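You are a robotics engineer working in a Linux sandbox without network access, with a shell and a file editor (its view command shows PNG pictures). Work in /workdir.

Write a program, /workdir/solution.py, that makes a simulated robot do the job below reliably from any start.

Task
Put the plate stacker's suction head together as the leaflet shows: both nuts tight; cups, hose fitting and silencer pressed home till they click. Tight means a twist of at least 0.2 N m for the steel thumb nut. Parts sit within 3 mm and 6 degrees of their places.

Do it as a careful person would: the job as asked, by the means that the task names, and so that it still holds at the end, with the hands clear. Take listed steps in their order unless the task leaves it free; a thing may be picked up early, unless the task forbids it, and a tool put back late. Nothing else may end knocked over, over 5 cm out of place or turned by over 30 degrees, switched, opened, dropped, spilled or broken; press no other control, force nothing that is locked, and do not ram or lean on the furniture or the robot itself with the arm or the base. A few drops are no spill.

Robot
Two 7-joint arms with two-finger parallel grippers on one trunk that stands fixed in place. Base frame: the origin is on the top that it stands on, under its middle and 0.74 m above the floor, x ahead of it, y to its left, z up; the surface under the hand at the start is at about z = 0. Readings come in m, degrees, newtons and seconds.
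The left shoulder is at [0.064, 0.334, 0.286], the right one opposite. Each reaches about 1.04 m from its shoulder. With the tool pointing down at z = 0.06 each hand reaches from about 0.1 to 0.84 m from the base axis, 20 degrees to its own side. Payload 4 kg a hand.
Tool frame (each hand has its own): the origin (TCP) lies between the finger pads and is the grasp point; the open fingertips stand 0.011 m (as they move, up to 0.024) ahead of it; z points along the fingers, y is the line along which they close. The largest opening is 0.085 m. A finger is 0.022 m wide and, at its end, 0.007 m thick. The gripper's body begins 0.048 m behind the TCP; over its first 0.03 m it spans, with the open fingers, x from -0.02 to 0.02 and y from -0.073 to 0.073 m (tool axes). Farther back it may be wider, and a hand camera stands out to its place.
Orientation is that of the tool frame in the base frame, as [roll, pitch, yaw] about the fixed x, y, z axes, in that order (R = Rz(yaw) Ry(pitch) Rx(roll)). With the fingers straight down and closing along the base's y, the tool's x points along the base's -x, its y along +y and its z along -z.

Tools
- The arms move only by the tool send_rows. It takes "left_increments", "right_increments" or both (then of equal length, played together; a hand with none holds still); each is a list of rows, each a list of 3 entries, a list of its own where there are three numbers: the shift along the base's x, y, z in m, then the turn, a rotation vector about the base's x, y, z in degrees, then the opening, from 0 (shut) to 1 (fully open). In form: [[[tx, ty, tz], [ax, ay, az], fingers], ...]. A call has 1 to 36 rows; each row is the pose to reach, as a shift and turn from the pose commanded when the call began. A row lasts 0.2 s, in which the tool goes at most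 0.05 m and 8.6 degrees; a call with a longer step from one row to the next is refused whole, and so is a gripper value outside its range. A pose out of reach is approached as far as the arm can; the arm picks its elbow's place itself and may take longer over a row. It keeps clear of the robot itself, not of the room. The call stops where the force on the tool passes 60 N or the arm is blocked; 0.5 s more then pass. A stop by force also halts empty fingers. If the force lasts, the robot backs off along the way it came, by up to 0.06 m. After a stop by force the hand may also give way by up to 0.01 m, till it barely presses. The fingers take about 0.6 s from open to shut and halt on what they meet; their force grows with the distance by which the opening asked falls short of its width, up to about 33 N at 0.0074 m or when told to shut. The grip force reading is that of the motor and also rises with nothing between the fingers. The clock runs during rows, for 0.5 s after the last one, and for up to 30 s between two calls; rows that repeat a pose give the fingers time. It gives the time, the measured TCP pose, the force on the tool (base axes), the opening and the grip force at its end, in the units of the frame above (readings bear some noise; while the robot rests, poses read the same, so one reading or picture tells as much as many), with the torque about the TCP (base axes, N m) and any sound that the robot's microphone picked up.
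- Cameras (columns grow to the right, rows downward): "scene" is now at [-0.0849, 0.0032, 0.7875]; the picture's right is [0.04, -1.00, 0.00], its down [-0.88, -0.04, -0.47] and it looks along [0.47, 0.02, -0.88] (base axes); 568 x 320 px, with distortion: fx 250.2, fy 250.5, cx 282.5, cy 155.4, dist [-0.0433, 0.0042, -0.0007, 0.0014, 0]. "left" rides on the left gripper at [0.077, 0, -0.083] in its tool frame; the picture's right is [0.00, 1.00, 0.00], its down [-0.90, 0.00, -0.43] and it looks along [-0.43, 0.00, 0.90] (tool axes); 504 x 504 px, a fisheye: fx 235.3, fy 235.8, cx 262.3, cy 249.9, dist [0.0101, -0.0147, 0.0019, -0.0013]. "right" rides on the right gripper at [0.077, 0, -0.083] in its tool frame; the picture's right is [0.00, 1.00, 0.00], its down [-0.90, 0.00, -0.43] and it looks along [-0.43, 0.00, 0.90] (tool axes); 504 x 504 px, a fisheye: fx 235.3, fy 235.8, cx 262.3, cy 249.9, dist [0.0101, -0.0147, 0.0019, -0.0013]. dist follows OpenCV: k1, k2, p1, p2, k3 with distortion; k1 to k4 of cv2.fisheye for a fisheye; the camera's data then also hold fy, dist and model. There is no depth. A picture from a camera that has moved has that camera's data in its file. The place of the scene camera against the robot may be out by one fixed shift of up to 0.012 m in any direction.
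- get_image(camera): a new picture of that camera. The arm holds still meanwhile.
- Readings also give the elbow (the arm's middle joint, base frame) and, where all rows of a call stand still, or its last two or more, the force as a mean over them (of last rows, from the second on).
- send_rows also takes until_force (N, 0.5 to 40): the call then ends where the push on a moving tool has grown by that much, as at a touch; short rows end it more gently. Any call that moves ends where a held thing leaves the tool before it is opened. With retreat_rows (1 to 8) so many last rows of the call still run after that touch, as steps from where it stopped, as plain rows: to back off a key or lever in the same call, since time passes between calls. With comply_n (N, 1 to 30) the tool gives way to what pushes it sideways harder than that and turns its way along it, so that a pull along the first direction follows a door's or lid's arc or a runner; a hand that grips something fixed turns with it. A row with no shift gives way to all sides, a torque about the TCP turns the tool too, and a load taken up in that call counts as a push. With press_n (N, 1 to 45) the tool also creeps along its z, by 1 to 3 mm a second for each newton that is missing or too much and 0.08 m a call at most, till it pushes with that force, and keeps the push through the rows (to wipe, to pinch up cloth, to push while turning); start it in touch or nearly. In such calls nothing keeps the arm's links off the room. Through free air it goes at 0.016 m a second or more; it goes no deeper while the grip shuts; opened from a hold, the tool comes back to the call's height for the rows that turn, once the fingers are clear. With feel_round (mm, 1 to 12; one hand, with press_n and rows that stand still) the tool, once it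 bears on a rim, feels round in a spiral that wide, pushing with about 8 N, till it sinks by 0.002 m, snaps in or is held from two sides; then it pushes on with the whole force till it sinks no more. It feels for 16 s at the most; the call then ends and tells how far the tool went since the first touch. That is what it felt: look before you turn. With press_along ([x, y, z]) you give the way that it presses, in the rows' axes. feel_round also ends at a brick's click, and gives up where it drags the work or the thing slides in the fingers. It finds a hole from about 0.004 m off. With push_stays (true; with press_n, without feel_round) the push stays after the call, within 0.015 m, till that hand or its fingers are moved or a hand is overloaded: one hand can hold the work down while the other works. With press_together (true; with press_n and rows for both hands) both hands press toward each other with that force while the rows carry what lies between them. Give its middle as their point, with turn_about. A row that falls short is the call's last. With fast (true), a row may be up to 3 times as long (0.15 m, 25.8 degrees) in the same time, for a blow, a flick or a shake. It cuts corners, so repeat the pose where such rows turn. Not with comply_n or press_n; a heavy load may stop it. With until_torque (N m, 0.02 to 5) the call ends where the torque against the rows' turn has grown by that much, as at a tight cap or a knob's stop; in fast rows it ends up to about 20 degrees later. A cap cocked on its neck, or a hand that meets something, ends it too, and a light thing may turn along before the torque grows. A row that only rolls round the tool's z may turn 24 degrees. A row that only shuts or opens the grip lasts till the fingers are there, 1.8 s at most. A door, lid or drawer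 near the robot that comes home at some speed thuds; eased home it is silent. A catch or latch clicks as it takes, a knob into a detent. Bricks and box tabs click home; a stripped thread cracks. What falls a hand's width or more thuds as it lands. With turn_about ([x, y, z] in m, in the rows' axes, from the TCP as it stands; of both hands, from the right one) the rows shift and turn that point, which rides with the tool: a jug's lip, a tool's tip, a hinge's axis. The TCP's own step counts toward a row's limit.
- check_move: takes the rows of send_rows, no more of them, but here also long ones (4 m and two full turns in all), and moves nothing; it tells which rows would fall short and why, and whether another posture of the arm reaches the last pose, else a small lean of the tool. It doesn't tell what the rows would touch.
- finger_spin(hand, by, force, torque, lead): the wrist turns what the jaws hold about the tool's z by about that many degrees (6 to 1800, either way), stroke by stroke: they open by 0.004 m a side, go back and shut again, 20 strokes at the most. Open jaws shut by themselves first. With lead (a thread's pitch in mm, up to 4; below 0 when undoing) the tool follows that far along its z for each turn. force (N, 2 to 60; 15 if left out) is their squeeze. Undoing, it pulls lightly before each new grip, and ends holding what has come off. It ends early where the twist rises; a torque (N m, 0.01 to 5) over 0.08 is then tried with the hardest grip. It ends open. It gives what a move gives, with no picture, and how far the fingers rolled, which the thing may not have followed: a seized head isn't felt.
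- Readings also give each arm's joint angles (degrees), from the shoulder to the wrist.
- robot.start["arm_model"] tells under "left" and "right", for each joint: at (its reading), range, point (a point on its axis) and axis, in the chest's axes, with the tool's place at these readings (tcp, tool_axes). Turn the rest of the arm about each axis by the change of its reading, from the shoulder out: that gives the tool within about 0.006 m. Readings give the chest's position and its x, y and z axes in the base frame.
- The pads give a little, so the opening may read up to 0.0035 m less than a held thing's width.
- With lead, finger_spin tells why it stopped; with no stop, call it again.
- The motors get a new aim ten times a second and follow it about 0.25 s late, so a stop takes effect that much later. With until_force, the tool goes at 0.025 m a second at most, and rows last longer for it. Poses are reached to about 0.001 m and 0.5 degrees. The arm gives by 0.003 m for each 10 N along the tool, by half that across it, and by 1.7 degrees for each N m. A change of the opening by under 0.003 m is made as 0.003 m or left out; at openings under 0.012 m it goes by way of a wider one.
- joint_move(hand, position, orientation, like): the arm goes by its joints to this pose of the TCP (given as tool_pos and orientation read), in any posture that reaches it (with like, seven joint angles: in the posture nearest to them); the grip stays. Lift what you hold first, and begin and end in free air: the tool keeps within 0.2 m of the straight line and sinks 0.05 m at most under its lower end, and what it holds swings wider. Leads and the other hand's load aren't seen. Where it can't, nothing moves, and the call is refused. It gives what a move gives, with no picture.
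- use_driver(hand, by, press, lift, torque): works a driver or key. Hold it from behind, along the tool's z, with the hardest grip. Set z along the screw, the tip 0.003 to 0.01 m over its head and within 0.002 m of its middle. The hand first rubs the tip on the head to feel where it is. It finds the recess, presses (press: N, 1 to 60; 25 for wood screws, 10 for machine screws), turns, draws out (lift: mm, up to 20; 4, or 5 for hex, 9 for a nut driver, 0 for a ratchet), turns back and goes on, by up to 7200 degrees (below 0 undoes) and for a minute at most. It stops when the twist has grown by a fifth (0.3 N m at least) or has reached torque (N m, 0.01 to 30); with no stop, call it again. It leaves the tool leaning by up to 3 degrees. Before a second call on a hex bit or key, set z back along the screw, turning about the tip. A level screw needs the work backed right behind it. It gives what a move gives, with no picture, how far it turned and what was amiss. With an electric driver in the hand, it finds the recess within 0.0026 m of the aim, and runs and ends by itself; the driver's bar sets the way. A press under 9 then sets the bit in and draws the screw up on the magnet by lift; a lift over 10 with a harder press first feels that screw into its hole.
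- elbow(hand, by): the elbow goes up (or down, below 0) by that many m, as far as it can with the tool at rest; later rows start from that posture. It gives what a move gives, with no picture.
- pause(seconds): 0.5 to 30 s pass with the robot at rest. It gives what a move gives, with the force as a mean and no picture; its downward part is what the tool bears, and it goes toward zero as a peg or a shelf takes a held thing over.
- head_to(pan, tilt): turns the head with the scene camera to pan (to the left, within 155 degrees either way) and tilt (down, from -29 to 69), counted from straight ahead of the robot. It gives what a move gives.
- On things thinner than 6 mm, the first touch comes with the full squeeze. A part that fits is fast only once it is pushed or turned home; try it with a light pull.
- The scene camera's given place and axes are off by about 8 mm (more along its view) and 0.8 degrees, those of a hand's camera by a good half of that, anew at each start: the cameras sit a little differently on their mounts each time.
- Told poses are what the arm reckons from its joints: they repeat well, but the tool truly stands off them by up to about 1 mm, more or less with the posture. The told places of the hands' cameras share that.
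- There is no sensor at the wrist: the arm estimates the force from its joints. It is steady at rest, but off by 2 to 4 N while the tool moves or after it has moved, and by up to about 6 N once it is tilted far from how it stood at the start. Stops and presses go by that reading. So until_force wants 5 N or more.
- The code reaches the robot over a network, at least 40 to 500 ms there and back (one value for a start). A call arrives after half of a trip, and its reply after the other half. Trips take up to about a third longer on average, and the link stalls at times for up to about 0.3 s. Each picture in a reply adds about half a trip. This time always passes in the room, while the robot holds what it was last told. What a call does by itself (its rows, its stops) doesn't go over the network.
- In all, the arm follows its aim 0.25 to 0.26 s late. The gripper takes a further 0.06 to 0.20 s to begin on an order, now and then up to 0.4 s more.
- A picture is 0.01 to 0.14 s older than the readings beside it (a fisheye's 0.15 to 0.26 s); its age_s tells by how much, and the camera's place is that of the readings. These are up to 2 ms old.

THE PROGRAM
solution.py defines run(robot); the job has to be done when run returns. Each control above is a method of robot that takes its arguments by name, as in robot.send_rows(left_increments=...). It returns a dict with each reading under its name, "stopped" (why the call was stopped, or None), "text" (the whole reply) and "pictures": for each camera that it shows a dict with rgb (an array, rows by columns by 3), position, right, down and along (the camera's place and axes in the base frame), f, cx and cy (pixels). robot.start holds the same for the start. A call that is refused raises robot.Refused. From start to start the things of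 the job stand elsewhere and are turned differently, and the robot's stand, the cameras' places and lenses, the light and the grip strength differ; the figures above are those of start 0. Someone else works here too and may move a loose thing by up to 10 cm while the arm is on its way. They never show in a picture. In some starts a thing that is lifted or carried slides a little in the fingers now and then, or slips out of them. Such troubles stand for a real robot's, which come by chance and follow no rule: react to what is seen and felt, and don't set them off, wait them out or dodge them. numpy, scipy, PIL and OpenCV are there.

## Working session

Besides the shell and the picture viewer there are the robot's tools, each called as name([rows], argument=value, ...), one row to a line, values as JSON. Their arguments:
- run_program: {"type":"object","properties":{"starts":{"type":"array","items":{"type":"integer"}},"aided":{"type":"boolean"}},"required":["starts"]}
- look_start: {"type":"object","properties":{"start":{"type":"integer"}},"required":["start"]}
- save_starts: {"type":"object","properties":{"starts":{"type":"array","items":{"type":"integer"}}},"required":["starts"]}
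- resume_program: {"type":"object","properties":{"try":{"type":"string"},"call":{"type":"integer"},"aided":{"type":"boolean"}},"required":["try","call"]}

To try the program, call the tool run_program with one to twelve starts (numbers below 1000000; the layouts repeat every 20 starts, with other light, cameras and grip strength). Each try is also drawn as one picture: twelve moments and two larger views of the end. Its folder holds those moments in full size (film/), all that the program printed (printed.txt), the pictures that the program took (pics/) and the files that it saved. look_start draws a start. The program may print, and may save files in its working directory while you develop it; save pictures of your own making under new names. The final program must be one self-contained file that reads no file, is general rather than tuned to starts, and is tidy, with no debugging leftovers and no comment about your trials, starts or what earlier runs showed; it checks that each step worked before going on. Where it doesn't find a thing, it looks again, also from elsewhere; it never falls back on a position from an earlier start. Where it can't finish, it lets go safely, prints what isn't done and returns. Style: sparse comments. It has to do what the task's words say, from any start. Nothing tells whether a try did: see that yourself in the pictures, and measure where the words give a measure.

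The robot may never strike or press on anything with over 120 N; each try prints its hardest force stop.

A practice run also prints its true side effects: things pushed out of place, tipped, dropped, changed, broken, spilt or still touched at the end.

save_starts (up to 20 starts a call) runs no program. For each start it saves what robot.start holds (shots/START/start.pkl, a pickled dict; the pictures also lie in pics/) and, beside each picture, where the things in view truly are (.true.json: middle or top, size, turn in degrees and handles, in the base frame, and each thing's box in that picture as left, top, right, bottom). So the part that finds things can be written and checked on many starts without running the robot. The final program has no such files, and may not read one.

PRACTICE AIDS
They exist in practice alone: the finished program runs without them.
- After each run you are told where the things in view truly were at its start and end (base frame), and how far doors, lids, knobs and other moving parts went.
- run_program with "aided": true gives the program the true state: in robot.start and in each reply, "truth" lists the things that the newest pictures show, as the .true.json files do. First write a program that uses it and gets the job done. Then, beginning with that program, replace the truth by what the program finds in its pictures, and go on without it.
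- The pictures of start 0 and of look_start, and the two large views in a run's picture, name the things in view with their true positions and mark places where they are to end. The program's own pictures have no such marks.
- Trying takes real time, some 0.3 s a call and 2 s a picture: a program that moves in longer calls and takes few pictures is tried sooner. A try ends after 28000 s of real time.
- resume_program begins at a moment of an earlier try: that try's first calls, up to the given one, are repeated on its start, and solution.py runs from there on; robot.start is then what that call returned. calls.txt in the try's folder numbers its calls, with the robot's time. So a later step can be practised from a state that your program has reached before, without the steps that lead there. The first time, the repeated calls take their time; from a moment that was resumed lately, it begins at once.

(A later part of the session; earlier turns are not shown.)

```bash
cd /workdir && ls runs | tail -20 && wc -l src/*.py
```

```text
008_start15
008_start2
008_start3
008_start4
008_start6
008_start7
008_start8
009_start15
010_start15
011_start15
012_start15
013_start15
014_start10
015_start10
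016_start10
017_start10
018_start0
018_start3
018_start4
018_start7
   83 src/a_geometry.py
   82 src/b_kinematics.py
  150 src/c_shapes.py
  153 src/d_camera.py
   86 src/e1_station.py
  170 src/e2_parts.py
  303 src/e3_sight.py
   97 src/f_arm.py
  248 src/g_cell.py
  141 src/h_planner.py
  240 src/i_steps.py
 1753 total
```

```bash
cd /workdir && cat src/g_cell.py
```

```text
# ---------------------------------------------------------------- moving about the station

SWIVELS = (0, 25, -25, 50, -50, 75, -75)


def stack(poses):
    return np.array([pose.p for pose in poses]), np.array([pose.R for pose in poses])


def spread_out(points, p, R):
    return points @ R.transpose(0, 2, 1) + p[:, None]


class Cell:
    """Both arms, what stands around them, and moves that keep clear of it."""

    def __init__(self, robot):
        self.robot = robot
        self.arms = [Arm(robot, 'left'), Arm(robot, 'right')]
        self.station = None
        self.fixtures = POST + [block((-2000, 2000), (-2000, 2000), (-100, 120))]
        self.leaflet = []
        self.parts, self.views, self.failed = [], [], []

    def other(self, arm):
        return self.arms[arm is self.arms[0]]

    def scenery(self, but=()):
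        return self.fixtures + self.leaflet + [s for part in self.parts if part not in but for s in part.shapes()]

    def obstacles(self, arm, but=()):
        rival = self.other(arm)
        return self.scenery(but) + [rival.column(), rival.upright()]

    def loose(self, kind=None):
        return [part for part in self.parts if not part.fitted and kind in (None, part.kind)]

    def observe(self, view):
        """Brings the list of loose parts up to date with a new picture."""
        appraise(view, self.scenery(self.loose()))
        self.views = [view] + self.views[:19]
        for part in self.loose():
            score = verdict(view, part)
            far = np.linalg.norm(part.middle - view.cam.p) / part.range
            if score is not None and (score < -0.3 or (not part.sure and far < (1.1 if score < 0.8 else 0.9))):
                self.parts.remove(part)
                if score > -1.5:
                    self.recognise(unit(part.middle - view.cam.p), next(k for k in ALIKE if part.kind in k))
        for ray, area, shares in blobs(view, self.loose()):
            self.recognise(ray, likely_kinds(area, shares))
        return view

    def recognise(self, ray, kinds):
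        part = identify(self.views, ray, kinds, self.scenery(self.loose()), self.loose())
        if part and (verdict(self.views[0], part) or 0) > 0.8:
            if all(shape.distance(part.middle) > 0.002 for other in self.parts for shape in other.shapes()):
                self.parts.append(part)

    def limb_gap(self, arm, q, shapes):
        points = arm.chain.forward(q)[0]
        return clearance(shapes, *limb_spheres(points), enough=0.06)

    def postures(self, arm, poses, rises, near=None):
        """For each pose the best joint angles at the last of the rises above it, and their cost."""
        chain, (p, R) = arm.chain, stack(poses)
        q, good = chain.postures(p, R, SWIVELS)
        n = q.shape[1]
        q, good, p, R = q.reshape(-1, 7), good.ravel(), np.repeat(p, n, 0), np.repeat(R, n, 0)
        cost = np.where(good, 0.5 * np.abs(q[:, 2]) + 0.15 * np.abs(q[:, 4]) + 0.3 * (q[:, 5] < 0), np.inf)
        shapes = self.fixtures + self.leaflet + [self.other(arm).column(), self.other(arm).upright()]
        for rise in (0, *rises):
            i = np.flatnonzero(np.isfinite(cost) & (chain.margins(q).min(1) > 0))
            if not len(i):
                return q[::n], np.full(len(poses), np.inf)
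            q[i], reached = chain.track(q[i], p[i] + rise * EZ, R[i])
            margin, gap = chain.margins(q[i]), self.limb_gap(arm, q[i], shapes)
            penalty = (np.maximum(1 - margin / (25, 15, 25, 10, 25, 15, 25), 0) ** 2).sum(1) + (0.06 - gap) * 10
            good = reached & (margin > (6, 6, 6, 1.5, 6, 4, 6)).all(1) & (gap > 0.01)
            cost, before = np.full(len(q), np.inf), cost
            cost[i] = np.where(good, before[i] + penalty / (1 + len(rises)), np.inf)
        cost += 0.12 * np.abs(q - (arm.q if near is None else near)).max(1)
        best = cost.reshape(-1, n).argmin(1) + n * np.arange(len(poses))
        return q[best], cost[best]

    def route_gaps(self, arm, route):
        q = np.vstack([np.linspace(a, b, int(np.abs(b - a).max() / 0.05) + 2) for a, b in zip(route, route[1:])])
        points, _, R = arm.chain.forward(q)
        shapes = self.scenery() + self.other(arm).shapes()
        local, radii = arm.spheres()
        hand = clearance(shapes + [arm.column()], spread_out(local, points[:, -1], R), radii)
        return np.minimum(hand, self.limb_gap(arm, q, shapes))

    def routes(self, arm, goal):
        def raised(q, rise):
            pose = arm.chain.pose(q)
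            higher = arm.chain.track(q[None], pose.p[None] + rise * EZ, pose.R[None], 6)[0][0]
            return np.clip(higher, arm.chain.low + 0.02, arm.chain.high - 0.02)

        def tucked(q):
            return np.r_[q[0], np.radians([-5, 0, 95, 0, 90]), q[6]]

        yield [goal]
        for a, b in ((0.05, 0), (0, 0.05), (0.05, 0.05), (0.12, 0.05), (0.05, 0.12), (0.12, 0.12), (0.22, 0.22)):
            yield [raised(arm.q, a)] * bool(a) + [raised(goal, b)] * bool(b) + [goal]
        for rise in (0.08, 0.16):
            start, end = raised(arm.q, rise), raised(goal, rise)
            for middle in ([tucked((start + end) / 2)], [tucked(start), tucked(end)]):
                yield [start, *middle, end, goal]

    def travel(self, arm, goal):
        """Goes by the joints to a posture in free air, after the other arm has made way."""
        if not self.other(arm).parked:
            self.park(self.other(arm))
        self.follow(arm, goal)

    def waypoints(self, arm, goal):
        for route in self.routes(arm, goal):
            gaps = self.route_gaps(arm, [arm.q] + route)
            if gaps.min() >= min(0.02, gaps[0] - 0.002, max(gaps[-1] - 0.002, 0.0)):
                legs = [np.linspace(a, b, int(np.abs(b - a)[:6].max() / np.radians(65)) + 2) for a, b in zip([arm.q] + route, route)]
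                return [q for leg in legs for q in leg[1:]]
        raise Trouble(f'there is no clear way for the {arm.side} arm')

    def follow(self, arm, goal):
        """Where the robot refuses a joint move, a piece of the same way is gone in rows."""
        for _ in range(10):
            try:
                for q in self.waypoints(arm, goal):
                    if arm.swing(q)['stopped']:
                        raise Trouble(arm.reply['stopped'])
                return
            except Refusal:
                far = np.abs(q - arm.q).max()
                if arm.line(arm.chain.pose(arm.q + (q - arm.q) * min(1, 0.3 / far)), 0.015)['stopped']:
                    raise Trouble(arm.reply['stopped']) from None
                if far < 0.3 and np.allclose(q, goal):
                    return
        raise Trouble(f'the {arm.side} arm does not get there')

    def park(self, arm):
        side = np.sign(arm.chain.foot[1]) * arm.chain.signs[0]
        self.follow(arm, np.r_[np.radians([85 * side, 0, 0, 100, 0, 80]), np.clip(arm.q[6], -2.6, 2.6)])
        arm.parked = True

    def look(self, arm):
        """A picture from the arm's camera at rest."""
        picture = self.robot.get_image(camera=arm.side)['pictures'][arm.side]
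        own = [s.placed(arm.pose) for s in sum(gripper_shapes(arm.width), [])]
        body = own + [arm.column()] + self.other(arm).shapes()
        return View(picture, arm.pose * arm.mount, arm.pose, arm.width, body)

    def vantage(self, arm, point, distance, avoid=()):
        """A posture from which the camera sees the point well, from another side than the places to avoid."""
        poses, costs = [], []
        for yaw, tilt, aside in itertools.product(range(0, 360, 30), (-25, -10, 5, 20), (0.0, 0.35)):
            R = attitude(yaw, tilt)
            ray = R @ turn(aside * EY) @ arm.mount.axis
            poses.append(Pose(point - distance * ray - R @ arm.mount.p, R))
            same = sum(max(0.0, 1 - angle(ray, point - place) / 30) for place in avoid)
            costs.append((angle(ray, -EZ) / 40) ** 2 + 0.3 * aside + abs(tilt) / 150 + 2 * same)
        p, R = stack(poses)
        shapes = self.obstacles(arm) + [arm.column()]
        local, radii = arm.spheres(0.085)
        free = clearance(shapes, spread_out(local, p, R), radii) > 0.02
        back = unit(p + R @ arm.mount.p - point)
        blocked = sum(np.any([s.hit(point + 0.02 * d + 0.012 * EZ, back) < distance for s in self.fixtures + shapes[-6:]], 0)
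                      for d in (EX, -EX, EY, -EY))
        q, cost = self.postures(arm, poses, ())
        cost = np.where(free, cost + costs + 0.4 * blocked, np.inf)
        return q[cost.argmin()], cost.min()

    def look_at(self, point, distance, avoid=()):
        options = [(*self.vantage(arm, point, distance, avoid), arm) for arm in self.arms if not arm.held]
        for q, cost, arm in sorted(options, key=lambda option: option[1] + 0.5 * option[2].parked):
            if np.isfinite(cost):
                with contextlib.suppress(Trouble):
                    self.travel(arm, q)
                    if arm.width < 0.08:
                        arm.set_width(0.085)
                    return self.observe(self.look(arm))
        return None

    def find_station(self):
        """Finds the blue fixture plate roughly with the scene camera."""
        self.park(self.arms[1])
        self.park(self.arms[0])
        for pan in (None, 0, 35, -35):
            if pan is not None:
                self.robot.head_to(pan=pan, tilt=62)
            picture = self.robot.get_image(camera='scene')['pictures']['scene']
            pose = rough_station(View(picture, camera_pose(picture)))
            if pose:
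                return self.set_station(pose)
        raise Trouble('the fixture was not found')

    def set_station(self, pose):
        self.station = pose
        self.fixtures = POST + [s.placed(pose) for s in FIXTURES]
        self.leaflet = leaflet_shapes(pose * Pose((0.24, 0, 0)), spare=0.04)

    def calibrate(self, arm, first):
        """Measures from turned views of the bar how the camera sits on the hand, and where the bar is for this arm."""
        views = []
        side = np.sign(arm.chain.foot[1])
        for yaw, y, z, tilt in ((0, 0.0, 0.13, 0), (90, 0.0, 0.15, 0), (180, 0.0, 0.13, 0), (150, 0.02, 0.17, -15)):
            poses = [self.station * Pose((0, y * side + dy, z), attitude(yaw * s, tilt)) for s in (1, -1) for dy in (0, -0.05 * side)]
            q, cost = self.postures(arm, poses, ())
            if np.isfinite(cost.min()):
                self.travel(arm, q[(cost + (0, 0.5, 0, 0.5)).argmin()])
                arm.set_width(0.085)
                views.append(self.look(arm))
        if len(views) < 3:
            raise Trouble('the bar is out of reach')
        mount, bar, share = fit_mount(views, arm.mount, self.station)
        if share < 0.6:
            raise Trouble('the bar does not show as expected')
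        arm.mount = mount
        if first:
            self.set_station(Pose(bar.p * (1, 1, 0), bar.R))
        arm.bias = arm.bias + self.station.p - bar.p
        for view in views:
            view.cam = view.tool.shifted(self.station.p - bar.p) * mount
        return views

    def survey(self):
        self.find_station()
        views = [view for arm in self.arms for view in self.calibrate(arm, arm is self.arms[0])]
        leaflet = find_leaflet([appraise(view, self.fixtures) for view in views], self.station)
        if leaflet:
            self.leaflet = leaflet_shapes(leaflet)
        self.parts = [Part(STEM, self.station * Pose(place), True) for place in STEM_RACK]
        self.parts.append(Part(PLATE, self.station * PLATE_REST, True))
        for view in views:
            self.observe(view)

    def search(self, kind, near):
        """Looks over the table, from near outward and then again from other sides, till a part of the kind shows."""
        spots = self.station(np.array(list(itertools.product((-0.3, -0.14, 0.0, 0.15, 0.3), np.linspace(-0.5, 0.5, 6), [0]))))
        spots = sorted([near * (1, 1, 0), *spots], key=lambda spot: np.linalg.norm(spot - near))
        places = collections.defaultdict(list)
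        for distance, (i, spot) in itertools.product((0.27, 0.22), enumerate(spots)):
            if self.loose(kind):
                return
            view = self.look_at(spot, distance, places[i])
            if view:
                places[i].append(view.cam.p)
```

```bash
cd /workdir && cat src/h_planner.py src/i_steps.py
```

```text
# ---------------------------------------------------------------- choosing how to take a part and set it down

HOVER = 0.05


class Stance:
    """One way to have the tool at a part: the part's pose, the tool's, the opening, and the posture above it."""

    def __init__(self, part, tool, opening, cost):
        self.part, self.tool, self.opening, self.cost, self.q = part, tool, opening, cost, None


class Plan:
    def __init__(self, arm, grasp, pick, place):
        self.arm, self.grasp, self.pick, self.place, self.seats = arm, grasp, pick, place, False
        self.cost = grasp.cost + pick.cost + place.cost + 0.4 * arm.parked


def rolled(kind, pose):
    """The poses that a part's symmetry makes equal; on a lying part some have their y axis level."""
    if kind is not PLATE:
        y = unit(np.cross(EZ, pose.axis)) if abs(pose.axis[2]) < 0.97 else unit(np.cross(pose.axis, EX))
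        pose = Pose(pose.p, np.column_stack([np.cross(y, pose.axis), y, pose.axis]))
    return [pose * Pose(R=about_z(roll)) for roll in kind.rolls]


def leanings(poses, grasp):
    """The cost of the hand's lean for each pose of the part; inf where it leans too far."""
    _, y, z = (np.array([pose.R[2] for pose in poses]) @ grasp.tool.R).T
    return np.where((z < -0.45) & (np.abs(y) < 0.3), 1.5 * (1 + z) + 4 * np.abs(y), np.inf)


def facing(poses, grasp):
    return [poses[i] for i in np.flatnonzero(np.isfinite(leanings(poses, grasp)))]


def free_stances(grasp, poses, shapes, margins):
    """Those of the part's poses at which the open hand can come down from above."""
    pairs = [(pose, pose * grasp.tool) for pose in poses]
    best = {}
    for rank, margin in enumerate(margins if pairs else ()):
        opening = min(0.085, grasp.width + 2 * margin)
        local, radii = gripper_spheres(opening)
        p, R = stack([tool for _, tool in pairs])
        points = spread_out(local, p, R)
        raised = [s for s in shapes if s.skin != TABLE]
        gaps = np.array([clearance(raised, points + rise * EZ, radii + 0.003 * (radii > 0.01), 0.012)
                         for rise in (0, 0.006, 0.016, 0.03, HOVER)])
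        for i in np.flatnonzero((gaps.min(0) > 0.0009) & ((points[..., 2] - radii).min(1) > 0.0007)):
            cost = 1.5 * (1 - min(gaps[1:, i].min() / 0.007, 1)) ** 2 + 0.4 * rank + leanings(poses[i:i + 1], grasp)[0]
            if i not in best or cost < best[i].cost:
                best[i] = Stance(*pairs[i], opening, cost)
    return list(best.values())


def best_stance(cell, arm, stances, rise, near=None):
    if not stances:
        return None
    p, R = stack([s.tool for s in stances])
    local, radii = gripper_spheres(stances[0].opening)
    points = spread_out(local[radii > 0], p, R)
    columns = [a.column() for a in cell.arms] + [cell.other(arm).upright()]
    gaps = np.minimum(*(clearance(columns, points + up * EZ, radii[radii > 0]) for up in (0, rise)))
    q, cost = cell.postures(arm, [s.tool for s in stances], (rise / 2, rise), near)
    cost = np.where(gaps > 0.004, cost + [s.cost for s in stances] + 30 * (0.03 - gaps), np.inf)
    for failed in cell.failed:
        cost += 1.5 * (np.linalg.norm(p - failed.p, axis=1) < 0.03) * ((R * failed.R).sum((1, 2)) > 2.7)
    i = cost.argmin()
    if not np.isfinite(cost[i]):
        return None
    chosen = Stance(stances[i].part, stances[i].tool, stances[i].opening, cost[i])
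    chosen.q = q[i]
    return chosen


def free_spots(cell, part, toward):
    """Places on the table with room around them, the handiest first and well apart from each other."""
    room = part.kind.size + 0.06
    spots = cell.station(grid(0.45, 0.025))
    shapes = [s for s in cell.scenery([part]) if s.skin != TABLE] + [arm.column() for arm in cell.arms]
    gaps = clearance(shapes, spots[:, None] + 0.008 * EZ, enough=room)
    reach = np.array([np.abs(np.linalg.norm((spots - arm.chain.foot)[:, :2], axis=1) - 0.45) for arm in cell.arms])
    cost = 8 * (room - gaps) + np.maximum(reach - 0.12, 0).sum(0) + 0.5 * np.linalg.norm(spots - toward, axis=1)
    cost[(gaps < room - 0.04) | (TABLE_TOP.distance(cell.station.local(spots) - 0.05 * EZ) > -0.049)] = np.inf
    while np.isfinite(cost.min()):
        spot = spots[cost.argmin()]
        cost[np.linalg.norm(spots - spot, axis=1) < 0.1] = np.inf
        yield spot


class Planner:
    """Ways to bring one part somewhere with one hand."""

    def __init__(self, cell, part, pose=None):
        self.cell, self.part, self.kind = cell, part, part.kind
        self.starts, self.shapes = rolled(part.kind, pose or part.pose), cell.scenery([part])
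        self.picks = functools.cache(self.picks)

    def picks(self, grasp):
        stances = free_stances(grasp, facing(self.starts, grasp), self.shapes, (0.007, 0.004, 0.002))
        return [(arm, pick) for arm in self.cell.arms for pick in [best_stance(self.cell, arm, stances, HOVER)] if pick]

    def candidates(self, choices):
        """From each list of like grasps the best few that keep the fingertips off the table."""
        found = []
        for grasps in filter(None, choices):
            poses = facing(self.starts, grasps[0])
            found += itertools.islice((g for g in grasps if any(pose(g.corners)[:, 2].min() > 0.0009 for pose in poses)), 0, 5, 2)
        return found

    def plan(self, grasps, goals, rise):
        """The cheapest way to one of the goal poses, coming down from rise above it."""
        ends, plans = [pose for goal in goals for pose in rolled(self.kind, goal)], []
        least = {grasp: grasp.cost + leanings(self.starts, grasp).min() + leanings(ends, grasp).min() for grasp in grasps}
        for grasp in sorted(grasps, key=least.get):
            if len(plans) > 9 or np.isinf(least[grasp]) or any(plan.cost < least[grasp] + 0.8 for plan in plans):
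                break
            poses = [pose.shifted(grasp.short * EZ) for pose in facing(ends, grasp)]
            places = free_stances(grasp, poses, self.shapes, (0.003,)) if self.picks(grasp) else []
            for arm, pick in self.picks(grasp) if places else ():
                place = best_stance(self.cell, arm, places, rise, pick.q)
                plans += [Plan(arm, grasp, pick, place)] if place else []
        return min(plans, key=lambda plan: plan.cost, default=None)

    def seating(self, seat):
        plan = self.plan(self.candidates(self.kind.seating_grasps()), [self.cell.station * seat.pose], seat.rise)
        if plan:
            plan.seats = True
        return plan

    def staging(self, seat):
        """A plan that sets the part down on the table so that it can be seated from there."""
        grasps = self.candidates(self.kind.staging_grasps())
        spots = list(itertools.islice(free_spots(self.cell, self.part, self.cell.station(seat.pose.p)), 6))
        for rests, spot in itertools.product(self.kind.steady_rests(), spots):
            plan = self.plan(grasps, [rest.shifted(spot) for rest in rests], HOVER)
            if plan and Planner(self.cell, self.part, plan.place.part).seating(seat):
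                return plan
        return None


# ---------------------------------------------------------------- the steps of the leaflet

class Seat:
    """Where a part goes, in the station's frame.

    Its foot passes the height rim, comes to rest at stop when it is lowered, and is at home at foot.
    """

    def __init__(self, kind, place, rim, foot, stop=None):
        self.kind, self.home = kind, Pose((*place, foot), about_z(90))
        self.pose = Pose((*place, stop or foot), about_z(90))
        self.depth = rim - self.pose.p[2]
        self.rise = self.depth + 0.03


SEATS = [
    Seat(FILTER, (0, 0), BAR_TOP, 0.028),
    *[Seat(BUSH, place, BAR_TOP, 0.029) for place in BORES],
    *[Seat(STEM, place, 0.061, 0.035) for place in BORES],
    Seat(PLATE, (0, 0), 0.1, PLATE_SEAT),
    *[Seat(NUT, place, STUD_TOP, PLATE_TOP, 0.08) for place in STUDS],
    *[Seat(CUP, place, 0.1, 0.091) for place in BORES],
    Seat(FITTING, AIR_IN, BAR_TOP, 0.0395),
    Seat(SILENCER, EXHAUST, BAR_TOP, 0.0395),
]
CLICKING = (CUP, FITTING, SILENCER)
PITCH = 1.25
PLAY = 0.0035


class Job(Cell):
    """Takes the parts to their seats one by one, and sorts out what goes wrong on the way."""

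    def __init__(self, robot):
        super().__init__(robot)
        self.taken_at = None

    def fit(self, seat):
        near = self.station(seat.pose.p)
        for _ in range(12):
            try:
                plan = self.take(seat, near)
                if plan.seats:
                    return self.insert(plan, seat)
                self.set_down(plan.arm, plan.place)
            except Trouble as trouble:
                print(f'{seat.kind.name}: {trouble}')
                near = next((arm.pose.p for arm in self.arms if not arm.parked), near)
                self.recover()
                if self.dropped_in(seat, near):
                    return None
        raise Trouble(f'the {seat.kind.name} could not be fitted')

    def recover(self):
        """Lifts the hand clear and puts back what it still holds."""
        self.views = []
        for arm in self.arms:
            with contextlib.suppress(Trouble):
                if not arm.parked:
                    arm.rise(0.04)
                if arm.held:
                    self.set_down(arm, self.taken_at)
            with contextlib.suppress(Trouble):
                if arm.held:
                    arm.descend(arm.goal.shifted(-arm.goal.p[2] * EZ), 6)
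                    self.release(arm, arm.width + 0.008)

    def dropped_in(self, seat, near):
        """Looks over the place of a mishap; tells whether the part has ended up in its seat all the same."""
        part = Part(seat.kind, self.station * seat.home, True)
        view = self.look_at(near * (1, 1, 0), 0.25)
        if view and seat.kind is not NUT and np.linalg.norm((near - part.middle)[:2]) < 0.06:
            if shows_at(view, part, self.scenery(self.loose())):
                self.parts = [p for p in self.parts if p.fitted or np.linalg.norm((p.middle - part.middle)[:2]) > 0.012]
                with contextlib.suppress(Trouble):
                    self.push_home(part)
        return part.fitted

    def plan(self, part, seat):
        planner = Planner(self, part)
        return planner.seating(seat) or planner.staging(seat)

    def choose(self, seat, near):
        self.search(seat.kind, near)
        for part in sorted(self.loose(seat.kind), key=lambda part: np.linalg.norm(part.middle - self.station.p)):
            plan = self.plan(part, seat)
            if plan:
                return plan, part
            self.parts.remove(part)
        raise Trouble('none was found that can be taken')

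    def hover(self, arm, stance):
        if arm.width > stance.opening + 0.003:
            arm.set_width(stance.opening)
        self.travel(arm, stance.q)
        if arm.width < stance.opening - 0.001:
            arm.set_width(stance.opening)

    def take(self, seat, near):
        """Goes over a part, measures it from close by and lifts it."""
        plan, part = self.choose(seat, near)
        for _ in range(3):
            arm, place = plan.arm, part.middle
            self.hover(arm, plan.pick)
            self.observe(self.look(arm))
            part = next((p for p in self.loose(seat.kind) if np.linalg.norm(p.middle - place) < 0.012), None)
            if not part:
                raise Trouble('it is not where it was seen')
            part.sure = True
            measure(self.views, part, [p for p in self.loose() if p is not part], self.scenery([part]))
            plan = self.plan(part, seat)
            if not plan:
                self.parts.remove(part)
                raise Trouble('there is no way to take it')
            if plan.arm is arm and np.abs(plan.pick.q - arm.q).max() < 0.6:
                break
        self.hover(plan.arm, plan.pick)
        self.parts.remove(part)
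        self.grip(plan.arm, plan.pick, plan.grasp, seat.kind)
        return plan

    def grip(self, arm, stance, grasp, kind):
        arm.line(stance.tool.shifted(0.03 * EZ), 0.012)
        if arm.descend(stance.tool, 10) > 0.002:
            self.failed.append(stance.tool)
            raise Trouble('the fingers met something on the way down')
        arm.line(stance.tool, hold=1)
        arm.set_width(0)
        if not 0.75 * grasp.width - 0.002 < arm.width < grasp.width + 0.003:
            arm.set_width(stance.opening)
            raise Trouble('the fingers did not close on it')
        arm.held, self.taken_at = Part(kind, grasp.tool.inv()), stance
        arm.rise(HOVER)

    def release(self, arm, opening):
        arm.held = None
        arm.set_width(opening)
        arm.rise(HOVER)

    def set_down(self, arm, stance):
        part = Part(arm.held.kind, stance.part)
        self.travel(arm, stance.q)
        arm.line(stance.tool.shifted(0.03 * EZ), 0.012)
        arm.descend(stance.tool.shifted(-0.002 * EZ), 6)
        self.release(arm, stance.opening)
        self.parts.append(part)
        self.views = []

    def insert(self, plan, seat):
        arm, kind, short = plan.arm, seat.kind, plan.grasp.short
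        self.travel(arm, plan.place.q)
        view = self.look(arm)
        view.robot += [shape.placed(arm.pose) for shape in arm.held.shapes()]
        tool = plan.place.tool.shifted(bar_offset(view, self.station, self.scenery()))
        arm.snapped = False
        left = self.lower(arm, tool, seat.depth - short)
        if left > PLAY and (kind is PLATE or seat.depth - short - left < 0.008):
            self.failed.append(tool)
            arm.rise(seat.depth)
            raise Trouble('it did not go in')
        for force in (12, 18, 24, 30) if kind in CLICKING and not short else ():
            if not arm.snapped:
                arm.press(force)
        if kind is NUT:
            self.tighten(arm, seat)
        self.release(arm, plan.place.opening)
        part = Part(kind, self.station * seat.home, True)
        seen = shows_at(self.look(arm), part, self.scenery())
        if seen and (arm.snapped if kind in CLICKING else left < PLAY):
            part.fitted = True
            self.parts.append(part)
        else:
            self.push_home(part, arm.snapped)

    def lower(self, arm, tool, depth):
        """Lowers the held part, feeling for the hole where it bears early. Returns how much of the way is left."""
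        arm.line(tool.shifted((depth + 0.012) * EZ), 0.01, hold=1)
        for reach in (4, 4, 8):
            below = Pose(np.r_[arm.goal.p[:2], tool.p[2] - 0.002], tool.R)
            if arm.descend(below) < PLAY + 0.002 or arm.snapped:
                break
            arm.press(10, feel_round=reach)
        return 0.0 if arm.snapped else arm.pose.p[2] - tool.p[2]

    def tighten(self, arm, seat):
        """Spins the nut down till the twist rises near the end of the thread, with the pads kept at their height on it."""
        start, run_down, turned = arm.pose.p, seat.pose.p[2] - seat.home.p[2], 0.0
        arm.held = None
        for _ in range(9):
            reply = arm.call('finger_spin', None, hand=arm.side, by=720, lead=PITCH, torque=0.6)
            arm.grip = arm.width / 0.085
            turned += abs(reply['fingers rolled']) / 360 * PITCH * MM
            if 'twist' in str(reply['stopped']):
                return
            arm.line(Pose(start - min(turned, run_down - 0.001) * EZ, arm.goal.R))
        self.parts.append(Part(NUT, self.station * seat.pose, True))
        raise Trouble('it does not get tight')

    def push_home(self, part, clicked=False):
        """Presses on the top of a part in its seat with the shut fingers, and feels whether it is at its height."""
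        grasp = Grasp(tool_at(attitude(), part.kind.length, 0.0, 0, 0), 0.0)
        stances = free_stances(grasp, rolled(part.kind, part.pose), self.scenery(), (0.0,))
        options = [(stance, arm) for arm in self.arms for stance in [best_stance(self, arm, stances, HOVER)] if stance]
        if not options:
            raise Trouble('its top is out of reach')
        stance, arm = min(options, key=lambda option: option[0].cost + option[1].parked)
        self.hover(arm, stance)
        arm.snapped = clicked or part.kind not in CLICKING
        arm.line(stance.tool.shifted(0.03 * EZ), 0.012)
        height = arm.descend(stance.tool.shifted(-0.006 * EZ)) - 0.006
        for force in (14, 22, 30, 38):
            if -PLAY < height and (not arm.snapped or height > 0.002 and force < 20):
                arm.press(force)
                height = arm.pose.p[2] - stance.tool.p[2]
        arm.rise(HOVER + max(0.0, -height))
        if height < -PLAY:
            raise Trouble('it is not in its seat')
        self.parts.append(part)
        if height > 0.0025 or not arm.snapped and height > 0.0008:
            part.pose = part.pose.shifted(height * EZ)
            raise Trouble('it does not go home')
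        part.fitted = True


def run(robot):
    job, left = Job(robot), list(SEATS)
    try:
        job.survey()
        while left:
            job.fit(left[0])
            left.pop(0)
    except Trouble as trouble:
        print(f'Stopped: {trouble}.')
        job.recover()
    for arm in job.arms:
        with contextlib.suppress(Trouble):
            job.park(arm)
    print('Not done: ' + ', '.join(seat.kind.name for seat in left) + '.' if left else 'The suction head is assembled.')
```

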